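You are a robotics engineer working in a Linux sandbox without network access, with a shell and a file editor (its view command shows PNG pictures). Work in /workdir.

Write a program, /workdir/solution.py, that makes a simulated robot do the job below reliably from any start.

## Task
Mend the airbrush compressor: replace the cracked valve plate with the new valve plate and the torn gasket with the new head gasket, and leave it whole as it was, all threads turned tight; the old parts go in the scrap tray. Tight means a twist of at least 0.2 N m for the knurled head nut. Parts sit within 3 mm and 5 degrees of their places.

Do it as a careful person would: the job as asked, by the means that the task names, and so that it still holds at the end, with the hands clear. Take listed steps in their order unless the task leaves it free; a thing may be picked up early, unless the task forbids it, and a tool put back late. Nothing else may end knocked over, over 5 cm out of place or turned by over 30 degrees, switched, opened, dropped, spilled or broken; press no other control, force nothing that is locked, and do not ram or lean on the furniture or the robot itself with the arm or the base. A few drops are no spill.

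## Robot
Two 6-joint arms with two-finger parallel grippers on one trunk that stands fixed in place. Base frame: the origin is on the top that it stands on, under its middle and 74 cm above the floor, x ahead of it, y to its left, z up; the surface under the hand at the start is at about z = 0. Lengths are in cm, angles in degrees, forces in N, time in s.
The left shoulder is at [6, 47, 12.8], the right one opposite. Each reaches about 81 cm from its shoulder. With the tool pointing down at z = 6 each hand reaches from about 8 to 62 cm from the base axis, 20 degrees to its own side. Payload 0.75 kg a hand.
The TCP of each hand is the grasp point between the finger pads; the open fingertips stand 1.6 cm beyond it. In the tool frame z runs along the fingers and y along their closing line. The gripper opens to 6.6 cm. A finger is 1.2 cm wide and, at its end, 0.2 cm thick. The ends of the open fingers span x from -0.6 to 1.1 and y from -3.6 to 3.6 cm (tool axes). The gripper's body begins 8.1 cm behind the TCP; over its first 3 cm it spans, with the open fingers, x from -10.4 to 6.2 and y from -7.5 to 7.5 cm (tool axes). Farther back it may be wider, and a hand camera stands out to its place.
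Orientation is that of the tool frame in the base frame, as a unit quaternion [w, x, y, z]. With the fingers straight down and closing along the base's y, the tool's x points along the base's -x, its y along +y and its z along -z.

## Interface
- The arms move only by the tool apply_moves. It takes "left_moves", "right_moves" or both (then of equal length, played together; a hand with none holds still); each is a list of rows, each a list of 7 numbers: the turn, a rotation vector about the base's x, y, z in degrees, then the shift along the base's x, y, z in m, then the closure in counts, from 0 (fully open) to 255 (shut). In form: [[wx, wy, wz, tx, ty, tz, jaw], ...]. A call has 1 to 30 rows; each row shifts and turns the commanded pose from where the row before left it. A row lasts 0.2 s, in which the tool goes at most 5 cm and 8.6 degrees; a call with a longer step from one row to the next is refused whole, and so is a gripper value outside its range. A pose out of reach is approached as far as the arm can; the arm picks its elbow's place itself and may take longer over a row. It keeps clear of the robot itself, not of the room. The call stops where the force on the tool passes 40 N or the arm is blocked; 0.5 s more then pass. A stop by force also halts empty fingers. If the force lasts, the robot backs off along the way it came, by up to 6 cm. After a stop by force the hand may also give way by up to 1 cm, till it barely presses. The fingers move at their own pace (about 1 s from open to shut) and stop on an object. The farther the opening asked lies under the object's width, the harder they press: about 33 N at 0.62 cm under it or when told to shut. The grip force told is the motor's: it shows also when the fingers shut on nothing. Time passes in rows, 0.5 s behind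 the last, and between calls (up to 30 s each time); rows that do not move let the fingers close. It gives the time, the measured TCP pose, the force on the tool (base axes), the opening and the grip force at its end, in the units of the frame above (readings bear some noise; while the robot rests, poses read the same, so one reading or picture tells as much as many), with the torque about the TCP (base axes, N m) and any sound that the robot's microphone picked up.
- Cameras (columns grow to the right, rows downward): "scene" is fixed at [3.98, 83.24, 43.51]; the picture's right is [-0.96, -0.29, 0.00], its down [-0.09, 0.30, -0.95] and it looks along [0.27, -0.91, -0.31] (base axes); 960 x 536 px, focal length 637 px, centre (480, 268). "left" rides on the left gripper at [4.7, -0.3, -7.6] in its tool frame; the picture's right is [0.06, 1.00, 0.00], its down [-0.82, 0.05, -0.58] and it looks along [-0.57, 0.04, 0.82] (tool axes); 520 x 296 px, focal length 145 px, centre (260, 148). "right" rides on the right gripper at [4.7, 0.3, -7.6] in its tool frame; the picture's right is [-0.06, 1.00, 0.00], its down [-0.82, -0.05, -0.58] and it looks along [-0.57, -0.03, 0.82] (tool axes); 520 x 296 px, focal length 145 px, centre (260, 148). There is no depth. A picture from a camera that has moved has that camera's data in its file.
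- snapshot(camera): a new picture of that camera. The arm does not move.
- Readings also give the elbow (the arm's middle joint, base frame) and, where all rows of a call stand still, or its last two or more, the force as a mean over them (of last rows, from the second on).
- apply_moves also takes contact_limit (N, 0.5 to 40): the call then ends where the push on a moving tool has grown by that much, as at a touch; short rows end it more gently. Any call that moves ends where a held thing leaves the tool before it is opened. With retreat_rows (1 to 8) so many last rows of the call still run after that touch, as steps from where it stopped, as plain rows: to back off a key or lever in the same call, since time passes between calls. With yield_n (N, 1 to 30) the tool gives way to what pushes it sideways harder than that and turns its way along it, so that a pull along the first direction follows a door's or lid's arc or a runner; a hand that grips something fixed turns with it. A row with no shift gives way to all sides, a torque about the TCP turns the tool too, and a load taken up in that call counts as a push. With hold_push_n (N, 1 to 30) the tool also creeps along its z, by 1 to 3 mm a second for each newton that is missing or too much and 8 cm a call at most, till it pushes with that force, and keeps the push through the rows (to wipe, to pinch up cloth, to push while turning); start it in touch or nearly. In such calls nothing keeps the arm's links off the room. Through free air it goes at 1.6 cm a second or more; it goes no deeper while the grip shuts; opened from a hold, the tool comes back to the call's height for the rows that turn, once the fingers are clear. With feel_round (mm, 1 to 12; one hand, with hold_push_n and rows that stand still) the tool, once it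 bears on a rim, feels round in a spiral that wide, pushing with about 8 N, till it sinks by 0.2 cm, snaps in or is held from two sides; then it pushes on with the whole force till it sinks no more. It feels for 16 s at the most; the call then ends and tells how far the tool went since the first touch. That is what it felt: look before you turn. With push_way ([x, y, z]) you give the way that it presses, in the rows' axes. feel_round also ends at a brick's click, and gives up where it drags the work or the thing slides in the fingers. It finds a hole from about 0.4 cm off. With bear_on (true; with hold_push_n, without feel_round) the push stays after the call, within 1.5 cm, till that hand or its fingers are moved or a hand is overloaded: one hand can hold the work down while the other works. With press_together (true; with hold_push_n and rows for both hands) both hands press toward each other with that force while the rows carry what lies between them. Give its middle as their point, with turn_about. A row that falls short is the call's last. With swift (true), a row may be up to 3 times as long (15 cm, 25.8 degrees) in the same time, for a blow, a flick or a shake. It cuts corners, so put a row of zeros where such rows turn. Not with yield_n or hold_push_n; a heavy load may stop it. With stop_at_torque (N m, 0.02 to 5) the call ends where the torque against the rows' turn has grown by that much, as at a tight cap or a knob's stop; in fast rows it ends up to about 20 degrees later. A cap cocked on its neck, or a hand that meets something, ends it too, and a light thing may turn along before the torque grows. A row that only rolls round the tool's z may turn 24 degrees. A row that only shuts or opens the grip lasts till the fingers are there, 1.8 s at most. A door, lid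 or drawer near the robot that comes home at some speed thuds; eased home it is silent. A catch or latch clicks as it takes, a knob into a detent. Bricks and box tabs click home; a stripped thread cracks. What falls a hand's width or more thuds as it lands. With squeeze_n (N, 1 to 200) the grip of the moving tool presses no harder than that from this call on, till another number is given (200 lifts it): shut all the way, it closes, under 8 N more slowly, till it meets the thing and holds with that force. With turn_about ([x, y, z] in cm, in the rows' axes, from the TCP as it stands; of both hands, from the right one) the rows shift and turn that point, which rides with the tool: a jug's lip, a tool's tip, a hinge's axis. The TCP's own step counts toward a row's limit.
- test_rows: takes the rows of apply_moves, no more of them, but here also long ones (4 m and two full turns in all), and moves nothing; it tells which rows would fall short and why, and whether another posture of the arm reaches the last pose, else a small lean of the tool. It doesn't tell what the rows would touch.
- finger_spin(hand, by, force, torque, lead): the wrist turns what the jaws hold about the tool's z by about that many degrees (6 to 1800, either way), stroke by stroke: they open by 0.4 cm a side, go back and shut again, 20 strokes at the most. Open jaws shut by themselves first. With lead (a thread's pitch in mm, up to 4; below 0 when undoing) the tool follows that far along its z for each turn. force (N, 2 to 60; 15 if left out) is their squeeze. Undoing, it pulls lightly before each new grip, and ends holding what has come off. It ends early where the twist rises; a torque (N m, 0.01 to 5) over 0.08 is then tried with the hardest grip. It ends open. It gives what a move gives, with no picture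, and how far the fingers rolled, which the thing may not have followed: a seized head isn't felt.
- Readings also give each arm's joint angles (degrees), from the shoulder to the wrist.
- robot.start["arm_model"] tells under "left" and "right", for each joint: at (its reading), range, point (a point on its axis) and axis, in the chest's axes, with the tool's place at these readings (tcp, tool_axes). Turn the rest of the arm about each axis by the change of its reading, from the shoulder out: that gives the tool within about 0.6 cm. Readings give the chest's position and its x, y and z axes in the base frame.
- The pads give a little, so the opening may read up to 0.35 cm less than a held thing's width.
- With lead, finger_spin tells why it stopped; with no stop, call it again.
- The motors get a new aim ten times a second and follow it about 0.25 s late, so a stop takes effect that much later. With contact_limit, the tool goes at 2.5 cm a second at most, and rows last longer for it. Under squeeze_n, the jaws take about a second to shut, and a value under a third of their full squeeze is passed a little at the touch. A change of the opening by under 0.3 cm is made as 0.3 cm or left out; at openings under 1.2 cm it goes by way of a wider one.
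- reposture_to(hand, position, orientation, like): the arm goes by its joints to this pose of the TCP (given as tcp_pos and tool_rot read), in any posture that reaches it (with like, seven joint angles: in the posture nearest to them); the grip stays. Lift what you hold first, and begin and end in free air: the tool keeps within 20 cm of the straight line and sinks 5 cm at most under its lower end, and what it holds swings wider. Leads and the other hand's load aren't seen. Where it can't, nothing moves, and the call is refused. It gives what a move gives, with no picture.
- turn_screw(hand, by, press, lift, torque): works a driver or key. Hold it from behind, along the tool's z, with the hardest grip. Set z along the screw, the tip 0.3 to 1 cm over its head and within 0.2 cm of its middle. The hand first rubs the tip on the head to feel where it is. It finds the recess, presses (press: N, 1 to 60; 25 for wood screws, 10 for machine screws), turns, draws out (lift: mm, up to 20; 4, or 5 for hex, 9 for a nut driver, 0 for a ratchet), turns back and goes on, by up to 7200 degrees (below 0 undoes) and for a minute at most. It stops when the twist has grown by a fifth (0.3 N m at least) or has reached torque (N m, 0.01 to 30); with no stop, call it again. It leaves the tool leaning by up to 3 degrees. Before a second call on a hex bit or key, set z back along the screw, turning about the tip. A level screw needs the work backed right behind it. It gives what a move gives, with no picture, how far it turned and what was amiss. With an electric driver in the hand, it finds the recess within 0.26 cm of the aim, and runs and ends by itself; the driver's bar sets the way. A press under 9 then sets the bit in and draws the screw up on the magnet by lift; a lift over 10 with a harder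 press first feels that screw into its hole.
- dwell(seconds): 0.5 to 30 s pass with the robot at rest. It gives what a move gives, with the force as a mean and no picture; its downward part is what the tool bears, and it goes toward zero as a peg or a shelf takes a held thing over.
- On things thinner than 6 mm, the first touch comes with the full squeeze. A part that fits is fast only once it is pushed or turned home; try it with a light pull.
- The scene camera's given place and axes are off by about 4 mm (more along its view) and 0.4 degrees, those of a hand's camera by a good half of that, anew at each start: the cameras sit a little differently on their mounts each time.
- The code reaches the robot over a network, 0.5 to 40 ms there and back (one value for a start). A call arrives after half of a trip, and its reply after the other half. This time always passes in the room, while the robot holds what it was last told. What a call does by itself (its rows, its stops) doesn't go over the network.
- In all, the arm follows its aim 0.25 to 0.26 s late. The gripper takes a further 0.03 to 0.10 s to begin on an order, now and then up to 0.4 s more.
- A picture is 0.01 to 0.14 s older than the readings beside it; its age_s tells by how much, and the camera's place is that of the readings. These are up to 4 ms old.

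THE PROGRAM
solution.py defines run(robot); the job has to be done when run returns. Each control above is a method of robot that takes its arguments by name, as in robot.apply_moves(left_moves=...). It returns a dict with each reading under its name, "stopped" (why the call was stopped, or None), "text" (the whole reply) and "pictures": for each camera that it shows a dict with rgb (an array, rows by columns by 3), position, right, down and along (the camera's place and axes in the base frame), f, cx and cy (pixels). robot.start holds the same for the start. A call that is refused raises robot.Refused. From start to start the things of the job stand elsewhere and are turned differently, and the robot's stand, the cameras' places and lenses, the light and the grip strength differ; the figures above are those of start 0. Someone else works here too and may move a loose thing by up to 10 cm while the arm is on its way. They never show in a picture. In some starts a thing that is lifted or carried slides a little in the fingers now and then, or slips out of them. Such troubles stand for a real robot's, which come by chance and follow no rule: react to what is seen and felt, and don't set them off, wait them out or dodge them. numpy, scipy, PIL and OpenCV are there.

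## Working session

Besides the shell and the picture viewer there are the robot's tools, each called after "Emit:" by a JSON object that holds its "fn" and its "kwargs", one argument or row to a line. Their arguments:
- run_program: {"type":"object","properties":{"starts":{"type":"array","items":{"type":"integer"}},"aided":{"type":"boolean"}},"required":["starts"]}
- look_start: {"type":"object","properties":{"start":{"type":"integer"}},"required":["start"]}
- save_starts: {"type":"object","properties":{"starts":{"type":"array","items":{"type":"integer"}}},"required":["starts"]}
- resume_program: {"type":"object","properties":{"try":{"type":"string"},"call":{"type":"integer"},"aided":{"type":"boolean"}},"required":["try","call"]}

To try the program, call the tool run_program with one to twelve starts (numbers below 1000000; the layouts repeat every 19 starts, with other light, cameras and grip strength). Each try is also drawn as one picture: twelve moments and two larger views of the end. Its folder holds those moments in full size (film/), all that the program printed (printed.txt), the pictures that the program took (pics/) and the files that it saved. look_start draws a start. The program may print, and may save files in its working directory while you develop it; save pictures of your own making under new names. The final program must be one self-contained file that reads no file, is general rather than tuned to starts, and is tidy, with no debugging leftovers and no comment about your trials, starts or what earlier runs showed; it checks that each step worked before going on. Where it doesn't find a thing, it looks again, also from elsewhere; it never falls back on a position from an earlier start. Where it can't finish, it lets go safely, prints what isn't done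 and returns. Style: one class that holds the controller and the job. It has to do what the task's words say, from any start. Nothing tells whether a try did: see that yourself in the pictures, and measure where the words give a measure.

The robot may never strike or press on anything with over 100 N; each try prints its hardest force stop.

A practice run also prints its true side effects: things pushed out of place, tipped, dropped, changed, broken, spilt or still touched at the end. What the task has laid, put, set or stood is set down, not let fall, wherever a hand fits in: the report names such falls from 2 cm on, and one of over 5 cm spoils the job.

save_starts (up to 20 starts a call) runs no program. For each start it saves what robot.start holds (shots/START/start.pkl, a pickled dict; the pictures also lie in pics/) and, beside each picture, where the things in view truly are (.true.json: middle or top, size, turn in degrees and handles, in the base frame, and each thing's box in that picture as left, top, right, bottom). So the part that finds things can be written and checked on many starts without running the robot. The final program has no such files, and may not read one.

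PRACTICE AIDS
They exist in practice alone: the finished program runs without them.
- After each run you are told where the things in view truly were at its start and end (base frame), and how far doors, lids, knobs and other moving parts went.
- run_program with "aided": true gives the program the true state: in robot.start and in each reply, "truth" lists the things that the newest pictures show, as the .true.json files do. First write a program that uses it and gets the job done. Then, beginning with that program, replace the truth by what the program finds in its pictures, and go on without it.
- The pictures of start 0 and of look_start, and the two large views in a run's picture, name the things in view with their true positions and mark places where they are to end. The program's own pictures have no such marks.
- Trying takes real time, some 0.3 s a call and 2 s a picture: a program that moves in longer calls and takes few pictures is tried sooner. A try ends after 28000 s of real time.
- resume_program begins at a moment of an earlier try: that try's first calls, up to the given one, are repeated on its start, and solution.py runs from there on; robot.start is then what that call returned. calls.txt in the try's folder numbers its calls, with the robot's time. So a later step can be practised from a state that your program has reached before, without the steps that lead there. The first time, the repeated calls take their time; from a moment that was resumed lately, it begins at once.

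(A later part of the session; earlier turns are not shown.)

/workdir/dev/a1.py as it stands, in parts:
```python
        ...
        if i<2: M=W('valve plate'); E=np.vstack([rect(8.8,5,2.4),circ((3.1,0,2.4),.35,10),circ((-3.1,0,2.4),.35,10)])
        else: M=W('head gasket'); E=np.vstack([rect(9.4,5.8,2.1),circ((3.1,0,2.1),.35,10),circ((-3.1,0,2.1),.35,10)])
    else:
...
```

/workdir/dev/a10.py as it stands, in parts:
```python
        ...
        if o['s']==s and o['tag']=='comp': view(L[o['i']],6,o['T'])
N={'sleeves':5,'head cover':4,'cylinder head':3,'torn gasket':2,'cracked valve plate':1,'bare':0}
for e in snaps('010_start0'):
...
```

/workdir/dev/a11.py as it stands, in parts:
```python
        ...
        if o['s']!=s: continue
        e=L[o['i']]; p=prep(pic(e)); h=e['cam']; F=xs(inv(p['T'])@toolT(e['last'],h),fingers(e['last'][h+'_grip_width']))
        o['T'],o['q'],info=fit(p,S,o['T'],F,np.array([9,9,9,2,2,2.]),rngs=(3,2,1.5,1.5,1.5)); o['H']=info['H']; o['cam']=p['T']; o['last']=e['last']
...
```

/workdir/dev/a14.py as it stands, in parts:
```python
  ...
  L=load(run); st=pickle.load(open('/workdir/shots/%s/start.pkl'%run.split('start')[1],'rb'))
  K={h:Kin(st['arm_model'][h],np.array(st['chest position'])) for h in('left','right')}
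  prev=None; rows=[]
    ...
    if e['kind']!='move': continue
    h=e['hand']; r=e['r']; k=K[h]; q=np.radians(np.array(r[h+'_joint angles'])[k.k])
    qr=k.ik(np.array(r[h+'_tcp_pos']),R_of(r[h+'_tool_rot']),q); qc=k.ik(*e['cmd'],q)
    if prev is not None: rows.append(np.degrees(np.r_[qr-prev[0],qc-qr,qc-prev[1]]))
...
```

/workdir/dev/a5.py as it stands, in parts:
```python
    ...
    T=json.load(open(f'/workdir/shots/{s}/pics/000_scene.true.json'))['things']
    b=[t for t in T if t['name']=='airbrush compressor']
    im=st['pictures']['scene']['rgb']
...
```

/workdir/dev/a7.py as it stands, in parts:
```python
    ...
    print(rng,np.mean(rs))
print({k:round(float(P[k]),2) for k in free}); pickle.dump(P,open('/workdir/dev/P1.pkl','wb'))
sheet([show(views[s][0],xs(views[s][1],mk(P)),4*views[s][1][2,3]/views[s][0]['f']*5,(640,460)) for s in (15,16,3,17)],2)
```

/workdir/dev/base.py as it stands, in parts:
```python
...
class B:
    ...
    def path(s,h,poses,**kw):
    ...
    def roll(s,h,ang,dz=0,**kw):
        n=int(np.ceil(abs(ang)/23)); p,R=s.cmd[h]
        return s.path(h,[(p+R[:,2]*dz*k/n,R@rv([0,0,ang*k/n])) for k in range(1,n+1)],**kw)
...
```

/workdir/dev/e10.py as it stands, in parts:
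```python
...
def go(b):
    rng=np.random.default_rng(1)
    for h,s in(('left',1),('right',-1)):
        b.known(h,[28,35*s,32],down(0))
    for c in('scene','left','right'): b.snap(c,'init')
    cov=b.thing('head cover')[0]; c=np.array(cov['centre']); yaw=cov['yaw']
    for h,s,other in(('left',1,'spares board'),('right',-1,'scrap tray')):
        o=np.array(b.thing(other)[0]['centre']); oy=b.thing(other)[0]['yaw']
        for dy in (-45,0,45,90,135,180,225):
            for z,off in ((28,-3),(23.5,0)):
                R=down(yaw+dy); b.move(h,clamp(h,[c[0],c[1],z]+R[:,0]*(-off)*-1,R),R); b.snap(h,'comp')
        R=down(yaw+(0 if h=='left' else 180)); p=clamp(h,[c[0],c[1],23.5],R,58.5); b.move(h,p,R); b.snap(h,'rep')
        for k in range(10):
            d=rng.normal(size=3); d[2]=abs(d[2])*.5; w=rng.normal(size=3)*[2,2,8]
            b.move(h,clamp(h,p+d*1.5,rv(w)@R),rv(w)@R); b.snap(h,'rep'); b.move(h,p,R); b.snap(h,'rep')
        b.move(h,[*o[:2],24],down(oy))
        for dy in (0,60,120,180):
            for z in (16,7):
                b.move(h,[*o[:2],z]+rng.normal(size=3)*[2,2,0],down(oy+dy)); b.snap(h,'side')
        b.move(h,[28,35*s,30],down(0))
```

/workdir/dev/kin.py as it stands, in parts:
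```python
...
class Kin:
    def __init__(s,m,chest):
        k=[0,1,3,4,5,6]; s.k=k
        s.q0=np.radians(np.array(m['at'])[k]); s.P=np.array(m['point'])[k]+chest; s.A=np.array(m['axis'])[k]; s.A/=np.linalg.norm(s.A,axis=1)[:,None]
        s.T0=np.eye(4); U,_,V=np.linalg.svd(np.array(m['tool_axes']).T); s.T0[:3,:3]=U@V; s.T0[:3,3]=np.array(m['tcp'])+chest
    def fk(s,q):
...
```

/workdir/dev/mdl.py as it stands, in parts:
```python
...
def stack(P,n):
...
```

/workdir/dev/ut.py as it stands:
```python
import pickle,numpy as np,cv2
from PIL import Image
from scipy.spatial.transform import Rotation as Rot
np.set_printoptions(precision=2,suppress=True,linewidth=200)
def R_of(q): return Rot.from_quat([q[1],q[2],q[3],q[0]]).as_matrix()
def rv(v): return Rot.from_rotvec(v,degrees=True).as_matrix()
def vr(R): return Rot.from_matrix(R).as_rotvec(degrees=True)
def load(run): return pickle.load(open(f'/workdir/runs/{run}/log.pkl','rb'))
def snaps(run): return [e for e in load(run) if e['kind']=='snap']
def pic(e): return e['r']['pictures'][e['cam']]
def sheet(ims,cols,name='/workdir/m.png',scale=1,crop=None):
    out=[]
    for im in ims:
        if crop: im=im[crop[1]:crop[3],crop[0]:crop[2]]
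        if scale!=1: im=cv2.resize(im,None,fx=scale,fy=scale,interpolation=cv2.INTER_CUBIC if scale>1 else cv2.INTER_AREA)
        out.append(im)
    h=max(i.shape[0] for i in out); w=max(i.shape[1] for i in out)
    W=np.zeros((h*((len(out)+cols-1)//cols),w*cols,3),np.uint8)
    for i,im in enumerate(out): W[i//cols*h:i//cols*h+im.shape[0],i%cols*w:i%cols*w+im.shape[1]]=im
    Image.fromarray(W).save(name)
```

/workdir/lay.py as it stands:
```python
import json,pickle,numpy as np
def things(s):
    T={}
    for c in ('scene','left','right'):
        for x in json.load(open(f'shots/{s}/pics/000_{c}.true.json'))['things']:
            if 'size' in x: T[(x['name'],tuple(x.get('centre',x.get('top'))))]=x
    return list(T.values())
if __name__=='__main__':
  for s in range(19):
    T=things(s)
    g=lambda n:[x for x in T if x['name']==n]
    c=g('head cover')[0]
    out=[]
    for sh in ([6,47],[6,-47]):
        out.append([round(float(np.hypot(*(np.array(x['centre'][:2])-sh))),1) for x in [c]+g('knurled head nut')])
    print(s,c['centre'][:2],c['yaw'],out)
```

View /workdir/m.png

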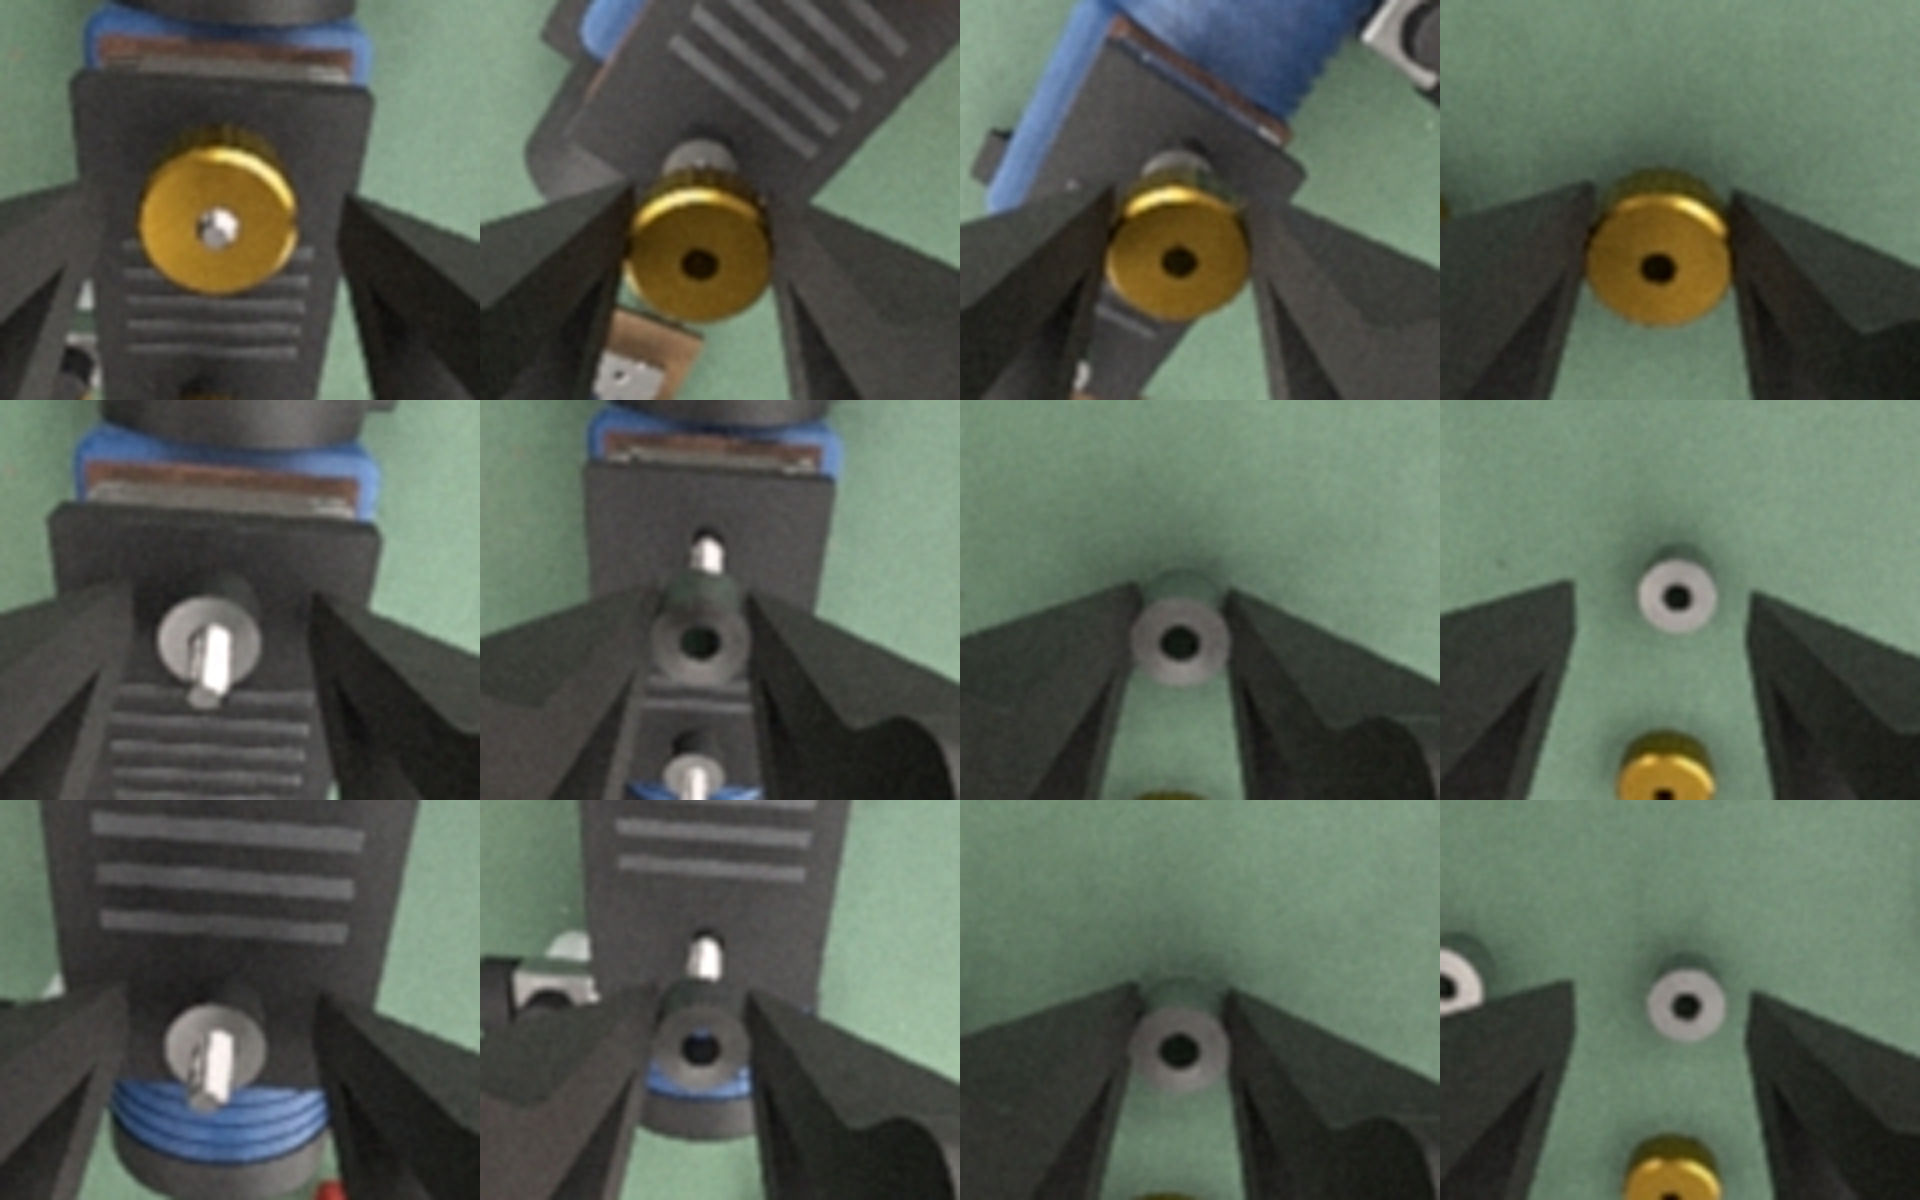

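```bash
mkdir -p /workdir/w && cd /workdir/w && cat > core.py <<'E'
"""Mends the airbrush compressor: fits the new valve plate and head gasket and scraps the old ones.

Everything is found in the hand cameras' pictures by fitting shape models to colour edges. Each
sight of the compressor also refines the arms' joint offsets and the cameras' mounts.
Lengths are in cm and angles in degrees; a pose is a 4 x 4 matrix. A part's frame lies in the
middle of its underside, the compressor's on the table under its head, with x along the studs' line.
"""
from collections import namedtuple

import cv2
import numpy as np
from numpy.linalg import inv, norm
from scipy.spatial.transform import Rotation

HANDS = ('left', 'right')
JOINTS = [0, 1, 3, 4, 5, 6]                 # the readings that belong to real joints
SHOULDER = {'left': np.array([6, 47, 12.8]), 'right': np.array([6, -47, 12.8])}
REACH, WRIST, FINGERTIP, OPEN = 59.5, 20., 1.6, 6.6
DOWN = np.diag([-1., 1, -1, 1])             # the tool pointing down, its camera looking along x

STUD, STUD_TIP = 3.1, 19.                   # the studs' distance from the middle, and their height
THREAD, PITCH = .6, .1                      # how far a nut is screwed down, and how far by each turn
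TIGHT = .4                                  # N m that the nuts are given

# seat: height on the compressor; along: place on the studs' line; spare: left below the fingertips
Part = namedtuple('Part', 'length width height colour seat along spare', defaults=(0, 0, 0))
PARTS = {
    'cracked plate': Part(8.8, 5., .8, 'soot', 11.8),
    'valve plate': Part(8.8, 5., .8, 'metal', 11.8),
    'torn gasket': Part(9.4, 5.8, .5, 'rust', 12.6),
    'head gasket': Part(9.4, 5.8, .5, 'green', 12.6),
    'cylinder head': Part(8.8, 5.2, 2.2, 'metal', 13.1, 0, .5),
    'head cover': Part(9.2, 5.6, 1., 'dark', 15.3, 0, .1),
    'first sleeve': Part(1.6, 1.6, 1.2, 'grey', 16.3, -STUD, .2),
    'second sleeve': Part(1.6, 1.6, 1.2, 'grey', 16.3, STUD, .2),
    'first nut': Part(2.6, 2.6, 1.3, 'brass', 17.5, -STUD, .15),
    'second nut': Part(2.6, 2.6, 1.3, 'brass', 17.5, STUD, .15),
    'scrap tray': Part(19., 15., 2.5, 'red'),
}
SPARES = ('valve plate', 'head gasket')
SCRAP = ('torn gasket', 'cracked plate')
COVERS = ('head cover', 'cylinder head')
SLEEVES = ('first sleeve', 'second sleeve')
NUTS = ('first nut', 'second nut')

# log red/green and its spread, log blue/green and its spread, range of log brightness over the table's
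COLOURS = {
    'table': (-.21, .06, -.15, .06, -.9, .35), 'dark': (0, .07, .01, .07, -3, -.45),
    'metal': (0, .06, 0, .06, -.6, .6), 'grey': (0, .06, 0, .06, -1.1, .6),
    'black': (0, .2, 0, .2, -4, -1.5), 'blue': (-.42, .2, .4, .16, -1.6, 0),
    'brass': (.22, .12, -1.1, .4, -1, .5), 'green': (-.75, .2, -.4, .1, -.5, .5),
    'rust': (.4, .1, -.22, .08, -1.3, -.3), 'soot': (.17, .08, -.17, .08, -1.2, -.25),
    'red': (.9, .25, -.05, .1, -1.5, 0),
}
# Shapes of unknown colour: a 'hole' has edges, a 'mirror' only backs those of others, a 'mask' hides them.
SHADES = [*COLOURS, 'hole', 'mirror', 'mask']
TABLE, MIRROR, MASK = (SHADES.index(shade) for shade in ('table', 'mirror', 'mask'))
MATCH = .33                                 # share of a model's edges that a picture has to bear out

CELL = .5
GRID = np.stack(np.meshgrid(np.arange(0, 47, CELL), np.arange(-46, 46, CELL), [0.]), -1)[:, :, 0]


def pose(place=(0, 0, 0), turn=(0, 0, 0)):
    """The pose with that place and rotation vector."""
    matrix = np.eye(4)
    matrix[:3, :3] = cv2.Rodrigues(np.radians(np.asarray(turn, float)))[0]
    matrix[:3, 3] = place
    return matrix


def flat(x, y, yaw=0, z=0):
    return pose((x, y, z), (0, 0, yaw))


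def raised(matrix, by):
    return pose((0, 0, by)) @ matrix


def turn_of(matrix):
    return Rotation.from_matrix(matrix[:3, :3]).as_rotvec(degrees=True)


def twist_of(matrix):
    return np.r_[matrix[:3, 3], turn_of(matrix)]


def bearing(vector):
    return np.degrees(np.arctan2(vector[1], vector[0]))


def tilt_of(matrix):
    return np.degrees(np.arccos(np.clip(matrix[2, 2], -1, 1)))


def wrap(angle, span=360):
    return (angle + span / 2) % span - span / 2


def moved(matrix, points):
    return np.asarray(points) @ matrix[:3, :3].T + matrix[:3, 3]


def lattice(xs, ys, zs):
    return np.array([[x, y, z] for x in xs for y in ys for z in zs], float)


def box(x0, x1, y0, y1, z0, z1, rounding=0):
    """The corners of a box."""
    corners = lattice((x0 + rounding, x1 - rounding), (y0 + rounding, y1 - rounding), (z0 + rounding, z1 - rounding))
    if not rounding:
        return corners
    ways = np.array([[i, j, 3 - i - j] for i in range(4) for j in range(4 - i)], float)
    ways *= rounding / norm(ways, axis=1, keepdims=True)
    return (corners[:, None] + lattice(*[(-1, 1)] * 3)[:, None] * ways).reshape(-1, 3)


def rod(axis, a, b, radius, low, high, low_rounding=0, high_rounding=0):
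    """The corners of a cylinder along 'x', 'y' or 'z' whose other two coordinates are a and b."""
    around = np.linspace(0, 2 * np.pi, 32, endpoint=False)
    rings = []
    for end, way, rounding in ((low, 1, low_rounding), (high, -1, high_rounding)):
        for angle in np.radians([0, 30, 60, 90] if rounding else [0]):
            r, level = radius - rounding * (1 - np.sin(angle)), end + way * rounding * (1 - np.cos(angle))
            rings.append(np.c_[a + r * np.cos(around), b + r * np.sin(around), np.full(32, level)])
    return np.vstack(rings)[:, {'x': [2, 0, 1], 'y': [0, 2, 1], 'z': [0, 1, 2]}[axis]]


# A shape is a convex body: (corners, shade, layer). Higher layers hide lower ones.
BODY = [
    (box(-7.43, -4.59, -6.04, 6.04, 1.4, 1.61), 'dark', 3),
    (box(10.68, 13.52, -6.04, 6.04, 1.4, 1.61), 'dark', 3),
    (rod('x', 0, 5.93, 2.06, -14.3, -11.23, .3, .3), 'metal', 9),
    (rod('x', 0, 5.93, 3.98, -10.28, -4.62, .55), 'dark', 9),
    (box(-4.57, 4.3, -4.17, 4.17, 1.78, 9.88, .61), 'blue', 9),
    (rod('x', 0, 5.93, 4.46, 4.4, 11.59), 'blue', 9),
    (rod('x', 0, 5.93, 4.59, 11.59, 14.23, 0, .66), 'dark', 9),
    (box(7.87, 10.63, -7.53, -4.77, 6.15, 8.41), 'metal', 9),
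    (rod('z', 9.25, -6.15, 1.05, 8.41, 10.05), 'dark', 9),
    (rod('y', 9.25, 7.38, 1.66, -9.03, -7.57), 'dark', 9),
    (rod('z', 0, 0, 2.6, 9.6, 11.4), 'mask', 11),
]


class Mender:
    """The controller and the job.

    A LookupError means that a thing is not where it was taken to be, and the step is begun anew;
    a RuntimeError ends the job.
    """

    def __init__(self, robot):
        self.robot = robot
        self.reading = robot.start
        self.links = {hand: self.arm_links(hand) for hand in HANDS}
        self.aim = {hand: self.read_pose(hand) for hand in HANDS}      # the commanded poses
        self.jaw = {hand: 0 for hand in HANDS}
        # For each arm six joint offsets and its camera's shift and turn; then the compressor's x, y and yaw.
        self.state = np.zeros(27)
        self.spread = np.diag(np.r_[([2.5] * 6 + [.3] * 6) * 2, 50, 50, 90] ** 2)
        self.located = False
        # What bears each thing ('table', 'compressor' or a hand), and the thing's pose in that frame.
        self.things = {name: ('compressor', self.seat(name)) for name in SCRAP + COVERS + SLEEVES + NUTS}
        self.free = np.zeros(GRID.shape[:2], bool)                     # where the table was last seen bare

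    # ---------------------------------------------------------------- where things are

    @staticmethod
    def is_round(name):
        return name in SLEEVES + NUTS

    @staticmethod
    def seat(name):
        return pose((PARTS[name].along, 0, PARTS[name].seat))

    def frame(self, bearer):
        if bearer in HANDS:
            return self.tool(bearer)
        return flat(*self.state[24:]) if bearer == 'compressor' else np.eye(4)

    def where(self, name):
        if name == 'compressor':
            return self.frame(name)
        bearer, place = self.things[name]
        return self.frame(bearer) @ place

    def note(self, name, bearer, place):
        self.things[name] = (bearer, inv(self.frame(bearer)) @ place)

    def borne_by(self, bearer):
        return [name for name in self.things if self.things[name][0] == bearer]

    # ---------------------------------------------------------------- the arms' geometry

    def arm_links(self, hand):
        model, chest = self.reading['arm_model'][hand], np.array(self.reading['chest position'])
        axes = np.array(model['axis'], float)[JOINTS]
        tool = pose(np.array(model['tcp']) + chest, turn_of(np.array(model['tool_axes']).T))
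        return (np.array(model['at'])[JOINTS], np.array(model['point'])[JOINTS] + chest,
                axes / norm(axes, axis=1, keepdims=True), tool)

    def forward(self, hand, joints):
        """The tool's pose at these joint angles, and how it shifts and turns by a degree of each joint."""
        zero, points, axes, tool = self.links[hand]
        chain, pivots, ways = np.eye(4), [], []
        for angle, point, axis in zip(joints - zero, points, axes):
            pivots.append(moved(chain, point))
            ways.append(chain[:3, :3] @ axis)
            chain = chain @ pose(point, axis * angle) @ pose(-point)
        chain = chain @ tool
        return chain, np.c_[np.radians(np.cross(ways, chain[:3, 3] - pivots)), ways].T

    def inverse(self, hand, goal, joints):
        """The joint angles for a tool pose, from angles nearby."""
        for _ in range(4):
            now, slopes = self.forward(hand, joints)
            miss = np.r_[goal[:3, 3] - now[:3, 3], turn_of(goal @ inv(now))]
            joints = joints + np.clip(np.linalg.solve(slopes.T @ slopes + 1e-4 * np.eye(6), slopes.T @ miss), -20, 20)
        return joints

    def displacement(self, hand, joints, by):
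        """How the hand is displaced when its joints stand by that much off these angles."""
        return self.forward(hand, joints + by)[0] @ inv(self.forward(hand, joints)[0])

    @staticmethod
    def share(hand):
        """The entries of the state that hold an arm's errors."""
        return np.arange(12) + 12 * HANDS.index(hand)

    def joints(self, hand):
        return np.array(self.reading[hand + '_joint angles'], float)[JOINTS]

    def read_pose(self, hand):
        w, x, y, z = self.reading[hand + '_tool_rot']
        return pose(self.reading[hand + '_tcp_pos'], Rotation.from_quat([x, y, z, w]).as_rotvec(degrees=True))

    def tool(self, hand):
        """Where the tool truly is."""
        return self.displacement(hand, self.joints(hand), self.state[self.share(hand)[:6]]) @ self.read_pose(hand)

    def camera(self, picture, state=None):
        """Where the camera truly was."""
        errors = (self.state if state is None else state)[self.share(picture['hand'])]
        return (self.displacement(picture['hand'], picture['joints'], errors[:6]) @ picture['pose']
                @ pose(errors[6:9], errors[9:]))

    def learn(self, picture, seen, weights):
        """Refines the state by a sight of the compressor (a Kalman filter). False if the sight cannot be right."""
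        noise = 2 * inv(weights + 1e-4 * np.eye(6)) + np.diag([.015] * 3 + [.06] * 3) ** 2
        used = np.r_[self.share(picture['hand']), 24:27]

        def miss(state):
            return twist_of(inv(seen) @ inv(self.camera(picture, state)) @ flat(*state[24:]))

        for shifted in ((.01, .01, .03), (5, 5, 15)):
            spread, state = self.spread.copy(), self.state
            spread[used, used] += np.r_[[.07] * 6, [0] * 6, shifted] ** 2
            for _ in range(4):
                base, slopes = miss(state), np.zeros((6, 27))
                for index in used:
                    slopes[:, index] = (miss(state + .01 * np.eye(27)[index]) - base) / .01
                surprise = -base - slopes @ (self.state - state)
                trust = inv(slopes @ spread @ slopes.T + noise)
                gain = spread @ slopes.T @ trust
                state = self.state + gain @ surprise
            if surprise @ trust @ surprise < 45:
                spread -= gain @ slopes @ spread
                self.state, self.spread = state, (spread + spread.T) / 2
                return True
        return False

    # ---------------------------------------------------------------- shape models

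    def part_shapes(self, name):
        part = PARTS[name]
        x, y, z = part.length / 2, part.width / 2, part.height
        if name == 'scrap tray':
            return [(box(-x, x, -y, y, 0, z), part.colour, .1)]
        if name in NUTS:
            shapes = [(rod('z', 0, 0, 1.28, 0, z, .1, .1), part.colour, z)]
        elif name in SLEEVES:
            shapes = [(rod('z', 0, 0, x, 0, z), 'mirror', z), (rod('z', 0, 0, x, z, z), part.colour, z + .01)]
        else:
            holes = [(-STUD, .42), (STUD, .42)] + [(0, 1.7)] * name.endswith('gasket')
            return [(box(-x, x, -y, y, 0, z), part.colour, z)] + [
                (rod('z', along, 0, radius, z, z), 'hole', z + .01) for along, radius in holes]
        if name not in self.borne_by('compressor'):
            shapes.append((rod('z', 0, 0, .32, z, z), 'black', z + .02))
        return shapes

    def compressor_shapes(self, without=None):
        fitted = self.borne_by('compressor')
        top = {name: self.things[name][1][2, 3] + PARTS[name].height for name in fitted}
        uppermost = max((name for name in fitted if not self.is_round(name)), key=top.get, default=None)
        shapes = BODY + [(box(-4.12, 4.12, -2.21, 2.21, 11.4, 11.8), 'mask' if fitted else 'metal', 11.8)]
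        if not fitted:
            shapes.append((rod('z', 0, 0, 1.64, 11.8, 11.8), 'soot', 11.81))
        for name in fitted:
            if name != without:
                place, bare = self.things[name][1], self.is_round(name) or name == uppermost
                shapes += [(moved(place, corners), shade if bare else 'mask', layer + place[2, 3])
                           for corners, shade, layer in self.part_shapes(name)]
        for along in (-STUD, STUD):
            foot = max([11.8] + [top[name] for name in fitted if PARTS[name].along in (0, along)])
            if foot < 17.2:
                shapes.append((rod('z', along, 0, .22, foot, 17.2), 'mask', 17.2))
            if foot < STUD_TIP - .1:
                shapes.append((rod('z', along, 0, .29, max(foot, 17.2), STUD_TIP, 0, .1), 'metal', STUD_TIP))
        return shapes

    @staticmethod
    def finger_shapes(opening):
        finger = np.array([[-.7, 0, 1.7], [1.2, 0, 1.7], [-.7, .4, 1.7], [1.2, .4, 1.7], [-1.3, -.1, -5],
                           [2, -.1, -5], [-1.3, 4, -4], [2.2, 4, -3.2], [2.2, 9, -4.6]]) + [0, opening / 2, 0]
        return [(corners, 'mask', 99) for corners in (finger, finger * [1, -1, 1], box(-6, 2, -9, 9, -7, -5.5))]

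    def scenery(self, picture, without=None):
        """All that is known to be there but the one thing, as shapes in the camera's frame."""
        groups = [(self.where(name), self.part_shapes(name)) for name in self.things
                  if name != without and self.things[name][0] != 'compressor']
        if self.located and without != 'compressor':
            groups.append((self.where('compressor'), self.compressor_shapes(without)))
        camera = self.camera(picture)
        groups.append((camera @ inv(self.mount(picture)), self.finger_shapes(picture['opening'])))
        return [(moved(inv(camera) @ place, corners), shade, layer + place[2, 3])
                for place, shapes in groups for corners, shade, layer in shapes]

    def mount(self, picture):
        """The camera's pose in the tool's frame."""
        errors = self.state[self.share(picture['hand'])]
        return picture['mount'] @ pose(errors[6:9], errors[9:])

    # ---------------------------------------------------------------- pictures

    def look(self, hand):
        """Takes a picture with a hand's camera."""
        picture = self.develop(hand, self.robot.snapshot(camera=hand)['pictures'][hand])
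        if self.located:
            self.chart(picture)
        return picture

    def develop(self, hand, shot):
        """Rates each pixel for each shade, with the table's colour as the white balance."""
        logs = np.log(cv2.GaussianBlur(shot['rgb'].astype('f4'), (0, 0), .6) + 8)
        tints = np.stack([logs[..., 0] - logs[..., 1], logs[..., 2] - logs[..., 1], logs[..., 1]], -1)
        table = tints[((tints > [-.4, -.33, 4.4]) & (tints < [-.1, -.03, 6])).all(-1)]
        if len(table) > 2000:
            tints += [-.21, -.15, 0] - np.median(table, 0)
        else:
            tints -= [0, 0, 5.17]
        red, blue, light = np.moveaxis(tints, -1, 0)
        likeness = []
        for mid_red, red_spread, mid_blue, blue_spread, darkest, lightest in COLOURS.values():
            distance = (((red - mid_red) / red_spread) ** 2 + ((blue - mid_blue) / blue_spread) ** 2
                        + ((light - np.clip(light, darkest, lightest)) / .15) ** 2)
            likeness.append(1 / (1 + (distance / 5) ** 2))
        likeness += [np.zeros_like(light)] * (len(SHADES) - len(COLOURS))
        place = pose(shot['position'], turn_of(np.stack([shot['right'], shot['down'], shot['along']], 1)))
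        return dict(hand=hand, joints=self.joints(hand), pose=place, mount=inv(self.read_pose(hand)) @ place,
                    opening=self.reading[hand + '_grip_width'], rgb=shot['rgb'].astype('f4'),
                    likeness=np.stack(likeness, -1), focal=shot['f'], centre=np.array([shot['cx'], shot['cy']]) - .5)

    @staticmethod
    def project(picture, points):
        return points[..., :2] / np.maximum(points[..., 2:], .3) * picture['focal'] + picture['centre']

    @staticmethod
    def sample(image, pixels, blend=cv2.INTER_LINEAR):
        pixels = pixels.astype('f4')
        return cv2.remap(image, pixels[..., 0], pixels[..., 1], blend)

    def paint(self, picture, shapes):
        """Which shape shows at each half pixel (-1 for none), each shape's outline, and its rank from the back."""
        canvas = np.full(2 * np.array(picture['rgb'].shape[:2]), -1, np.int32)
        order = sorted(range(len(shapes)), key=lambda k: (shapes[k][2], -norm(shapes[k][0].mean(0))))
        outlines = {}
        for k in order:
            corners = shapes[k][0]
            if corners[:, 2].max() > .5:
                pixels = self.project(picture, corners)
                hull = cv2.convexHull(pixels.astype('f4'), returnPoints=False)[:, 0]
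                cv2.fillConvexPoly(canvas, np.round(pixels[hull] * 32 + 8).astype('i4'), k, shift=4)
                outlines[k] = corners[hull], pixels[hull]
        return canvas, outlines, np.r_[np.argsort(order), -1]

    def hidden(self, picture, shapes, border):
        """The pixels that these shapes hide, with a border."""
        covered = (self.paint(picture, shapes)[0][::2, ::2] >= 0).astype('u1')
        return cv2.dilate(covered, np.ones((2 * border + 1,) * 2, 'u1'))

    def edges(self, picture, model, seen, others):
        """Samples along the model's visible edges: points, pixels, outward normals, inner and outer shade."""
        shapes = [(moved(seen, corners), shade, layer) for corners, shade, layer in model] + others
        shades = np.array([SHADES.index(shape[1]) for shape in shapes] + [TABLE])
        canvas, outlines, rank = self.paint(picture, shapes)
        samples = [np.zeros((0, 8))]
        for k, (corners, pixels) in outlines.items():
            if k >= len(model) or shades[k] >= MIRROR or corners[:, 2].min() < .5 or len(corners) < 3:
                continue
            sides = np.roll(pixels, -1, 0) - pixels
            lengths = norm(sides, axis=1)
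            ends = np.r_[0, np.cumsum(lengths)]
            count = max(12, int(ends[-1] / 3))
            along = (np.arange(count) + .5) * ends[-1] / count
            side = np.searchsorted(ends, along) - 1
            part = ((along - ends[side]) / lengths[side])[:, None]
            first, second = corners[side], np.roll(corners, -1, 0)[side]
            deep = part * first[:, 2:] / (part * first[:, 2:] + (1 - part) * second[:, 2:])
            samples.append(np.c_[first + deep * (second - first), pixels[side] + part * sides[side],
                                 sides[side, ::-1] * [1, -1] / lengths[side, None], np.full(count, k)])
        samples = np.vstack(samples)
        samples = samples[((samples[:, 3:5] > 3) & (samples[:, 3:5] < np.array(canvas.shape[::-1]) / 2 - 4)).all(1)]
        points, pixels, normals, owner = samples[:, :3], samples[:, 3:5], samples[:, 5:7], samples[:, 7].astype(int)
        inner, outer = (canvas[tuple(np.round((pixels + step * normals) * 2 + .5).astype(int).T[::-1])]
                        for step in (-1, 1.5))
        shown = ((inner == owner) & (rank[outer] < rank[owner])
                 & (shades[outer] != shades[owner]) & (shades[outer] != MASK))
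        return moved(inv(seen), points[shown]), pixels[shown], normals[shown], shades[owner[shown]], shades[outer[shown]]

    @staticmethod
    def agreement(picture, pixels, normals, inner, outer, gap=2.):
        """How well the colours on both sides of edges are those expected, from 0 to 1."""
        likeness = picture['likeness']
        last = np.array(likeness.shape[1::-1]) - 1
        within, beyond = (np.moveaxis(np.clip(np.round(pixels + step * normals).astype(int), 0, last), -1, 0)[::-1]
                          for step in (-gap, gap))
        return (.6 * np.maximum(likeness[(*within, inner)] - likeness[(*beyond, inner)], 0)
                + .4 * np.maximum(likeness[(*beyond, outer)] - likeness[(*within, outer)], 0))

    def slide(self, picture, model, seen, others, span):
        """Shifts a model across the picture to where it agrees best. Returns the agreement and the new pose."""
        _, pixels, normals, inner, outer = self.edges(picture, model, seen, others)
        if len(pixels) < 10:
            return 0, seen
        shifts = lattice(range(-span, span + 1, 2), range(-span, span + 1, 2), [0])[:, :2]
        scores = self.agreement(picture, pixels + shifts[:, None], normals, inner, outer, 2.5).mean(1)
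        old, new = (np.r_[pixels.mean(0) + shift - picture['centre'], picture['focal']]
                    for shift in (0, shifts[scores.argmax()]))
        return scores.max(), pose(turn=np.degrees(np.cross(old, new) / norm(old) / norm(new))) @ seen

    def trace(self, picture, pixels, normals, inner, outer, span):
        """The best real edge across each expected one, and its weight."""
        steps = np.arange(-span - 1.5, span + 1.51, .25)
        line = pixels[:, None] + steps[:, None] * normals[:, None]
        aside = .8 * normals[:, None, ::-1] * [1, -1]
        colours = sum(self.sample(picture['rgb'], line + k * aside, cv2.INTER_CUBIC) for k in (-1, 0, 1)) / 3
        contrast, steps, line = norm(colours[:, 8:] - colours[:, :-8], axis=2), steps[4:-4], line[:, 4:-4]
        peak = np.zeros_like(contrast)
        peak[:, 1:-1] = (contrast[:, 1:-1] >= contrast[:, 2:]) & (contrast[:, 1:-1] > contrast[:, :-2])
        merit = peak * np.minimum(contrast / 40, 1) * (
            self.agreement(picture, line, normals[:, None], inner[:, None], outer[:, None]) + .1)
        best = np.clip((merit * np.exp(-.5 * (steps / span) ** 2)).argmax(1), 1, len(steps) - 2)
        rows = np.arange(len(pixels))
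        before, at, after = (contrast[rows, best + k] for k in (-1, 0, 1))
        offset = steps[best] + .25 * np.clip(.5 * (before - after) / np.minimum(before - 2 * at + after, -1e-6), -1, 1)
        return pixels + offset[:, None] * normals, np.minimum(1.6 * merit[rows, best], 1) * (at > 12)

    def fit(self, picture, model, seen, others, expected, leeway):
        """Fits a model to the picture's edges. Returns the match, its pose in the camera and that pose's weights."""
        prior = np.diag(1 / np.square(leeway))
        for span in (6, 4, 3, 2, 1.5, 1.5):
            points, pixels, normals, inner, outer = self.edges(picture, model, seen, others)
            if len(points) < 10:
                return 0, seen, None
            found, merit = self.trace(picture, pixels, normals, inner, outer, span)
            for _ in range(3):
                now = moved(seen, points)
                miss = ((self.project(picture, now) - found) * normals).sum(1)
                slopes = np.c_[normals, -(normals * now[:, :2]).sum(1) / now[:, 2]] * picture['focal'] / now[:, 2:]
                slopes = slopes @ seen[:3, :3]
                slopes = np.c_[slopes, np.radians(np.cross(points, slopes))]
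                weight = merit / (1 + (miss / (.3 * span)) ** 2)
                weights = slopes.T @ (slopes * weight[:, None])
                step = -np.linalg.solve(weights + prior,
                                        slopes.T @ (weight * miss) + prior @ twist_of(inv(expected) @ seen))
                seen = seen @ pose(step[:3], step[3:])
        return weight.sum() / (len(weight) + 4), seen, weights

    def leeway(self, name):
        """How far a thing's shift and turn may be off what is expected, along its own axes."""
        if name == 'compressor':
            return 2, 2, 2, 3, 3, 8
        if self.things[name][0] in HANDS:
            return (.5, .15, .1, .5, 1, .3) if self.is_round(name) else (1, .15, .5, 1, 6, 1.5)
        return (2, 2, .2, .3, .3, .3) if self.is_round(name) else (2, 2, 1, 1.5, 1.5, 10)

    def sight(self, picture, name, guesses=None, span=10):
        """Fits a thing near where it is expected, or near the guesses, and notes its pose if it is there."""
        camera, others = self.camera(picture), self.scenery(picture, name)
        guesses = [self.where(name)] if guesses is None else guesses
        if not guesses:
            return False
        if name == 'compressor':
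            model = self.compressor_shapes()
        else:
            model = [(corners, shade, layer + guesses[0][2, 3]) for corners, shade, layer in self.part_shapes(name)]
        guesses = [inv(camera) @ guess for guess in guesses]
        starts = sorted(((*self.slide(picture, model, guess, others, span), guess) for guess in guesses),
                        key=lambda start: -start[0])[:4]
        starts = [start[1:] for start in starts] + [(guesses[0],) * 2] * (len(guesses) == 1)
        match, seen, weights = max((self.fit(picture, model, start, others, guess, self.leeway(name))
                                    for start, guess in starts), key=lambda result: result[0])
        return match > MATCH and self.accept(picture, name, seen, weights)

    def accept(self, picture, name, seen, weights):
        place = self.camera(picture) @ seen
        if name != 'compressor':
            self.note(name, self.things[name][0], place)
            return True
        if not self.located:
            self.state[24:] = *place[:2, 3], bearing(place[:, 0])
        self.state[26] = bearing(place[:, 0]) + wrap(self.state[26] - bearing(place[:, 0]))
        learnt = self.learn(picture, seen, weights)
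        self.located |= learnt
        return learnt

    def patches(self, picture, name, shade, size, height, near, radius):
        """Poses on a level plane where the picture shows a patch of that shade and size, the likeliest first."""
        cell = max(.2, size[1] / 14)
        steps = np.arange(-radius, radius, cell)
        plane = np.stack(np.meshgrid(near[0] + steps, near[1] + steps, [height]), -1)[:, :, 0]
        shown = picture['likeness'][..., SHADES.index(shade)] * (1 - self.hidden(picture, self.scenery(picture, name), 1))
        chart = self.sample(shown.astype('f4'), self.project(picture, moved(inv(self.camera(picture)), plane)))
        half = int(norm(size) / 2 / cell) + 5
        offsets = np.stack(np.meshgrid(*[np.arange(-half, half + 1) * cell] * 2), -1)
        yaws, scores = range(0, 180, 10) if size[0] > size[1] else [0], []
        for yaw in yaws:
            beyond = (abs(offsets @ flat(0, 0, yaw)[:2, :2]) - np.array(size) / 2).max(-1)
            within, ring = beyond < -cell / 2, (beyond > cell) & (beyond < 4 * cell)
            scores.append(cv2.filter2D(chart, -1, within / within.sum() - ring / ring.sum(),
                                       borderType=cv2.BORDER_CONSTANT))
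        score, yaw = np.max(scores, 0), np.array(yaws)[np.argmax(scores, 0)]
        peaks = np.argwhere((score > .15) & (score == cv2.dilate(score, np.ones((half, half), 'u1'))))
        peaks = sorted(map(tuple, peaks), key=lambda peak: -score[peak])[:4]
        return [flat(*plane[peak][:2], yaw[peak]) for peak in peaks]

    def search(self, picture, name, near=(28, 0), radius=48):
        """Looks for a thing anywhere on the table within that distance of a point."""
        if name == 'compressor':
            guesses = [patch @ flat(0, 0, half + off) @ flat(-3.5, 0)
                       for patch in self.patches(picture, name, 'blue', (16, 8.5), 8, near, radius)[:2]
                       for half in (0, 180) for off in (-20, -10, 0, 10, 20)]
            return self.sight(picture, name, guesses, 14)
        part, before = PARTS[name], self.things.get(name)
        yaw = bearing(self.where(name if before else 'compressor')[:, 0])
        self.things[name] = ('table', np.eye(4))
        guesses = [flat(*patch[:2, 3], yaw + wrap(bearing(patch[:, 0]) - yaw, 180)) for patch in
                   self.patches(picture, name, part.colour, part[:2], part.height, near, radius)]
        if self.sight(picture, name, guesses, 4):
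            return True
        del self.things[name]
        if before:
            self.things[name] = before
        return False

    def chart(self, picture):
        """Notes where the picture shows bare table and where not."""
        camera = self.camera(picture)
        pixels = self.project(picture, moved(inv(camera), GRID))
        shown = self.sample(1 - self.hidden(picture, self.scenery(picture), 5), pixels, cv2.INTER_NEAREST) > 0
        shown &= norm(GRID[..., :2] - camera[:2, 3], axis=-1) < 1.3 * camera[2, 3]
        bare = self.sample(cv2.medianBlur(picture['likeness'][..., TABLE].astype('f4'), 5), pixels) > .3
        self.free[shown] = bare[shown]

#MOTION
E
cat > off.py <<'E'
import sys,pickle,json,time,importlib.util,numpy as np,cv2
from PIL import Image
np.set_printoptions(precision=2,suppress=True,linewidth=220)
sys.path.insert(0,'/workdir'); sys.path.insert(0,'/workdir/dev')
import core
from core import *
from ut import sheet
class Fake:
    def __init__(s,start): s.start=pickle.load(open(f'/workdir/shots/{start%19}/start.pkl','rb'))
def overlay(m,pic,names,scale=2,crop=None):
    im=cv2.resize(pic['rgb'].astype('u1'),None,fx=scale,fy=scale,interpolation=cv2.INTER_CUBIC)
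    for name in names:
        if name!='compressor' and name not in m.things: continue
        P=m.where(name); model=m.compressor_shapes() if name=='compressor' else [(c,s,l+P[2,3]) for c,s,l in m.part_shapes(name)]
        pts,px,n,i,o=m.edges(pic,model,inv(m.camera(pic))@P,m.scenery(pic,name))
        if not len(px): continue
        f,w=m.trace(pic,px,n,i,o,1.5); w=w/(1+(((px-f)*n).sum(1)/.45)**2)
        for u,k in zip(px,w): cv2.circle(im,tuple(((u+.5)*scale-.5).round().astype(int).tolist()),1,(255,0,255) if k>.3 else (255,255,0),-1)
    if crop: im=im[int(crop[1]*scale):int(crop[3]*scale),int(crop[0]*scale):int(crop[2]*scale)]
    return im
class Spy(Mender):
    def fit(s,*a):
        r=super().fit(*a); s.matches.append(round(r[0],2)); return r
    matches=[]
E
cat > t1.py <<'E'
from off import *
import lay,os
os.chdir('/workdir')
ims=[]
for st in range(19):
    m=Spy(Fake(st)); T={t['name']:t for t in lay.things(st)}
    pics=[m.develop(h,m.reading['pictures'][h]) for h in HANDS]
    out=[]
    for p in pics:
        t=time.time(); m.matches=[]; ok=m.search(p,'compressor'); out.append((ok,max(m.matches,default=0),round(time.time()-t,1)))
    c=T['head cover']; print(st,out,m.state[24:]-[*c['centre'][:2],c['yaw']])
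    for name,tn in (('valve plate',)*2,('head gasket',)*2,('scrap tray',)*2):
        res=[]
        for p in pics:
            m.things.pop(name,None); m.matches=[]; ok=m.search(p,name)
            res.append(f"{int(ok)} {max(m.matches,default=0):.2f} "+(str(m.where(name)[:3,3]-[*T[tn]['centre'][:2],T[tn]['foot_top_z'][0]]) if ok and tn in T else ''))
        print('    ',name,res)
E
python3 t1.py
```

```text
0 [(True, np.float64(0.62), 0.4), (True, np.float64(0.58), 0.3)] [ 0.09 -0.4  -1.8 ]
     valve plate ['1 0.49 [ 0.86  0.16 -0.44]', '1 0.40 [ 0.95  1.41 -1.63]']
     head gasket ['1 0.46 [ 1.33  0.07 -1.24]', '1 0.52 [ 1.36  0.93 -1.7 ]']
     scrap tray ['1 0.85 [-0.51 -1.62 -1.05]', '1 0.43 [-3.32 -1.86  0.39]']
1 [(False, 0, 0.0), (True, np.float64(0.71), 0.3)] [ 1.11  0.09 -5.29]
     valve plate ['1 0.47 [-1.81 -2.23  0.32]', '1 0.44 [ 4.23  1.54 -1.47]']
     head gasket ['1 0.44 [-1.35 -2.52 -0.76]', '1 0.46 [ 4.93  0.8  -1.76]']
     scrap tray ['0 0.00 ', '1 0.59 [-1.16 -0.73 -0.03]']
2 [(True, np.float64(0.67), 0.3), (True, np.float64(0.69), 0.3)] [-0.37 -0.22 -2.09]
     valve plate ['1 0.55 [ 1.03  0.15 -0.66]', '1 0.52 [ 0.83  0.71 -0.96]']
     head gasket ['1 0.51 [ 1.65  0.05 -1.46]', '0 0.00 ']
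     scrap tray ['1 0.82 [-1.56 -0.71 -0.29]', '1 0.85 [-1.63 -0.72 -0.52]']
3 [(np.False_, np.float64(0.08), 0.3), (True, np.float64(0.66), 0.3)] [ 0.39 -0.6   0.13]
     valve plate ['1 0.43 [-0.05 -1.08 -1.18]', '1 0.45 [ 0.35  0.19 -0.4 ]']
     head gasket ['1 0.51 [ 0.22 -1.14 -1.39]', '1 0.54 [ 0.81  0.85 -1.52]']
     scrap tray ['1 0.87 [-0.81 -2.28  0.46]', '1 0.84 [ 0.13 -1.07 -0.5 ]']
4 [(True, np.float64(0.45), 0.3), (np.False_, np.float64(0.12), 0.2)] [  3.24  -2.54 192.06]
     valve plate ['1 0.56 [ 0.8   0.22 -1.94]', '1 0.40 [ 2.01  1.53 -1.41]']
     head gasket ['1 0.45 [ 1.23  0.45 -2.37]', '1 0.38 [ 2.28  1.25 -1.79]']
     scrap tray ['0 0.00 ', '1 0.76 [-0.82 -0.08 -0.65]']
5 [(True, np.float64(0.58), 0.3), (True, np.float64(0.53), 0.3)] [-0.11  0.51  0.71]
     valve plate ['1 0.49 [-0.57  0.8  -0.22]', '0 0.19 ']
     head gasket ['1 0.53 [ 0.13  1.34 -1.66]', '0 0.00 ']
     scrap tray ['1 0.56 [-1.07  2.84 -0.22]', '1 0.87 [ 0.23  0.96 -1.02]']
6 [(np.False_, np.float64(0.12), 0.2), (True, np.float64(0.62), 0.3)] [ 0.45 -0.56  0.89]
     valve plate ['1 0.40 [-1.5   0.35 -1.69]', '1 0.48 [ 0.01  1.32 -1.57]']
     head gasket ['1 0.49 [-1.24 -0.06 -2.15]', '1 0.51 [ 0.18  0.71 -1.14]']
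     scrap tray ['0 0.00 ', '1 0.83 [ 1.   -0.89 -0.51]']
7 [(True, np.float64(0.57), 0.3), (np.False_, np.float64(0.26), 0.2)] [-1.13 -0.03  0.76]
     valve plate ['1 0.46 [-1.34  0.34 -0.28]', '0 0.08 ']
     head gasket ['1 0.47 [-0.95  0.62 -1.09]', '0 0.00 ']
     scrap tray ['1 0.83 ', '1 0.86 ']
8 [(np.False_, np.float64(0.13), 0.2), (np.False_, np.float64(0.18), 0.3)] [-24.3  -0.3 111. ]
     valve plate ['1 0.52 [ 1.18  0.99 -0.89]', '1 0.43 [-0.31  2.58  0.15]']
     head gasket ['1 0.47 [ 1.6   0.44 -1.85]', '1 0.45 [ 0.15  3.08 -1.13]']
     scrap tray ['0 0.06 ', '1 0.77 [-0.62  0.79 -1.63]']
9 [(np.False_, np.float64(0.16), 0.3), (False, 0, 0.0)] [-27.7  -5.6  63. ]
     valve plate ['1 0.51 [ 1.17 -0.11 -0.36]', '0 0.29 ']
     head gasket ['1 0.50 [ 1.55  0.1  -0.73]', '0 0.00 ']
     scrap tray ['1 0.43 [-0.95  1.34 -0.73]', '1 0.76 [-2.16  2.96  0.73]']
10 [(np.False_, np.float64(0.28), 0.3), (np.False_, np.float64(0.21), 0.2)] [-30.2  -9.5  81. ]
     valve plate ['1 0.52 [ 0.04 -0.64 -1.35]', '0 0.18 ']
     head gasket ['1 0.53 [ 0.43 -0.18 -1.88]', '0 0.00 ']
     scrap tray ['1 0.77 ', '1 0.81 ']
11 [(True, np.float64(0.6), 0.3), (np.False_, np.float64(0.11), 0.2)] [-0.65 -0.93 -1.28]
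     valve plate ['1 0.53 [-0.26 -1.   -0.49]', '0 0.00 ']
     head gasket ['1 0.50 [ 0.08 -1.55 -1.15]', '0 0.00 ']
     scrap tray ['0 0.00 ', '1 0.82 [-0.57  0.7  -0.89]']
12 [(np.False_, np.float64(0.1), 0.3), (True, np.float64(0.66), 0.4)] [-0.82  0.72  0.29]
     valve plate ['1 0.38 [ 1.51  1.07 -1.73]', '1 0.51 [-0.94  1.72 -0.66]']
     head gasket ['1 0.43 [ 1.63  1.44 -1.98]', '0 0.13 ']
     scrap tray ['0 0.06 ', '1 0.82 [-0.69  0.31 -0.45]']
13 [(np.False_, np.float64(0.29), 0.3), (True, np.float64(0.58), 0.3)] [-0.78 -0.56  1.6 ]
     valve plate ['1 0.44 [ 1.29 -1.83 -0.18]', '1 0.41 [-1.36  0.89 -1.31]']
     head gasket ['1 0.45 [ 1.81 -1.94 -0.54]', '1 0.44 [-0.95  0.74 -1.47]']
     scrap tray ['0 0.00 ', '1 0.75 [-0.16 -0.98 -0.26]']
14 [(np.False_, np.float64(0.11), 0.3), (True, np.float64(0.68), 0.3)] [-0.2 -0.1  2.1]
     valve plate ['1 0.39 [ 1.68 -0.17 -1.38]', '1 0.57 [-0.87  1.02 -0.67]']
     head gasket ['1 0.49 [ 2.2  -0.41 -1.53]', '1 0.48 [-0.3   1.69 -1.7 ]']
     scrap tray ['0 0.00 ', '0 0.08 ']
15 [(np.False_, np.float64(0.13), 0.3), (np.False_, np.float64(0.12), 0.3)] [-31.1  -7.4  34. ]
     valve plate ['1 0.47 [ 0.71  1.31 -0.07]', '1 0.51 [  3.63 -21.93  -1.59]']
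     head gasket ['1 0.46 [ 0.98  1.71 -0.35]', '0 0.00 ']
     scrap tray ['1 0.86 [ 2.04  0.35 -2.77]', '1 0.81 [ 1.13  0.05 -1.4 ]']
16 [(np.False_, np.float64(0.17), 0.3), (True, np.float64(0.6), 0.3)] [-0.82  0.26  0.1 ]
     valve plate ['1 0.42 [-1.43 -0.99 -1.56]', '1 0.40 [-1.    0.98 -0.24]']
     head gasket ['1 0.51 [-1.13 -1.7  -2.22]', '1 0.45 [-0.67  1.66 -1.35]']
     scrap tray ['1 0.74 [-5.14 -3.94  0.45]', '1 0.78 [-0.39 -0.27 -0.94]']
17 [(True, np.float64(0.63), 0.3), (True, np.float64(0.67), 0.3)] [ 0.03  0.46 -1.83]
     valve plate ['1 0.50 [ 0.9   1.32 -0.96]', '0 0.00 ']
     head gasket ['1 0.42 [ 1.39  1.14 -1.33]', '0 0.00 ']
     scrap tray ['1 0.89 [-0.7  -0.32 -0.7 ]', '1 0.46 [-2.52  2.17  0.22]']
18 [(np.False_, np.float64(0.17), 0.3), (False, 0, 0.0)] [-28.5  -7.3  98. ]
     valve plate ['1 0.46 [-1.44 -2.14 -0.99]', '1 0.49 [ 44.15 -70.65  -1.11]']
     head gasket ['1 0.49 [-1.12 -2.25 -2.  ]', '0 0.00 ']
     scrap tray ['1 0.76 [-2.44 -4.35  0.83]', '1 0.82 [-1.09  2.95  0.93]']
```

```bash
cd /workdir/w && cat > t2.py <<'E'
from off import *
ims=[]
for st,h,names in ((4,'left',['compressor']),(15,'right',['valve plate']),(18,'right',['valve plate']),(8,'right',['compressor']),(9,'left',['compressor','valve plate','head gasket']),(10,'left',['compressor','valve plate','head gasket'])):
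    m=Spy(Fake(st)); p=m.develop(h,m.reading['pictures'][h])
    for n in names: m.search(p,n)
    ims.append(overlay(m,p,names))
sheet(ims,2)
E
python3 t2.py
```

```text
(no output)
```

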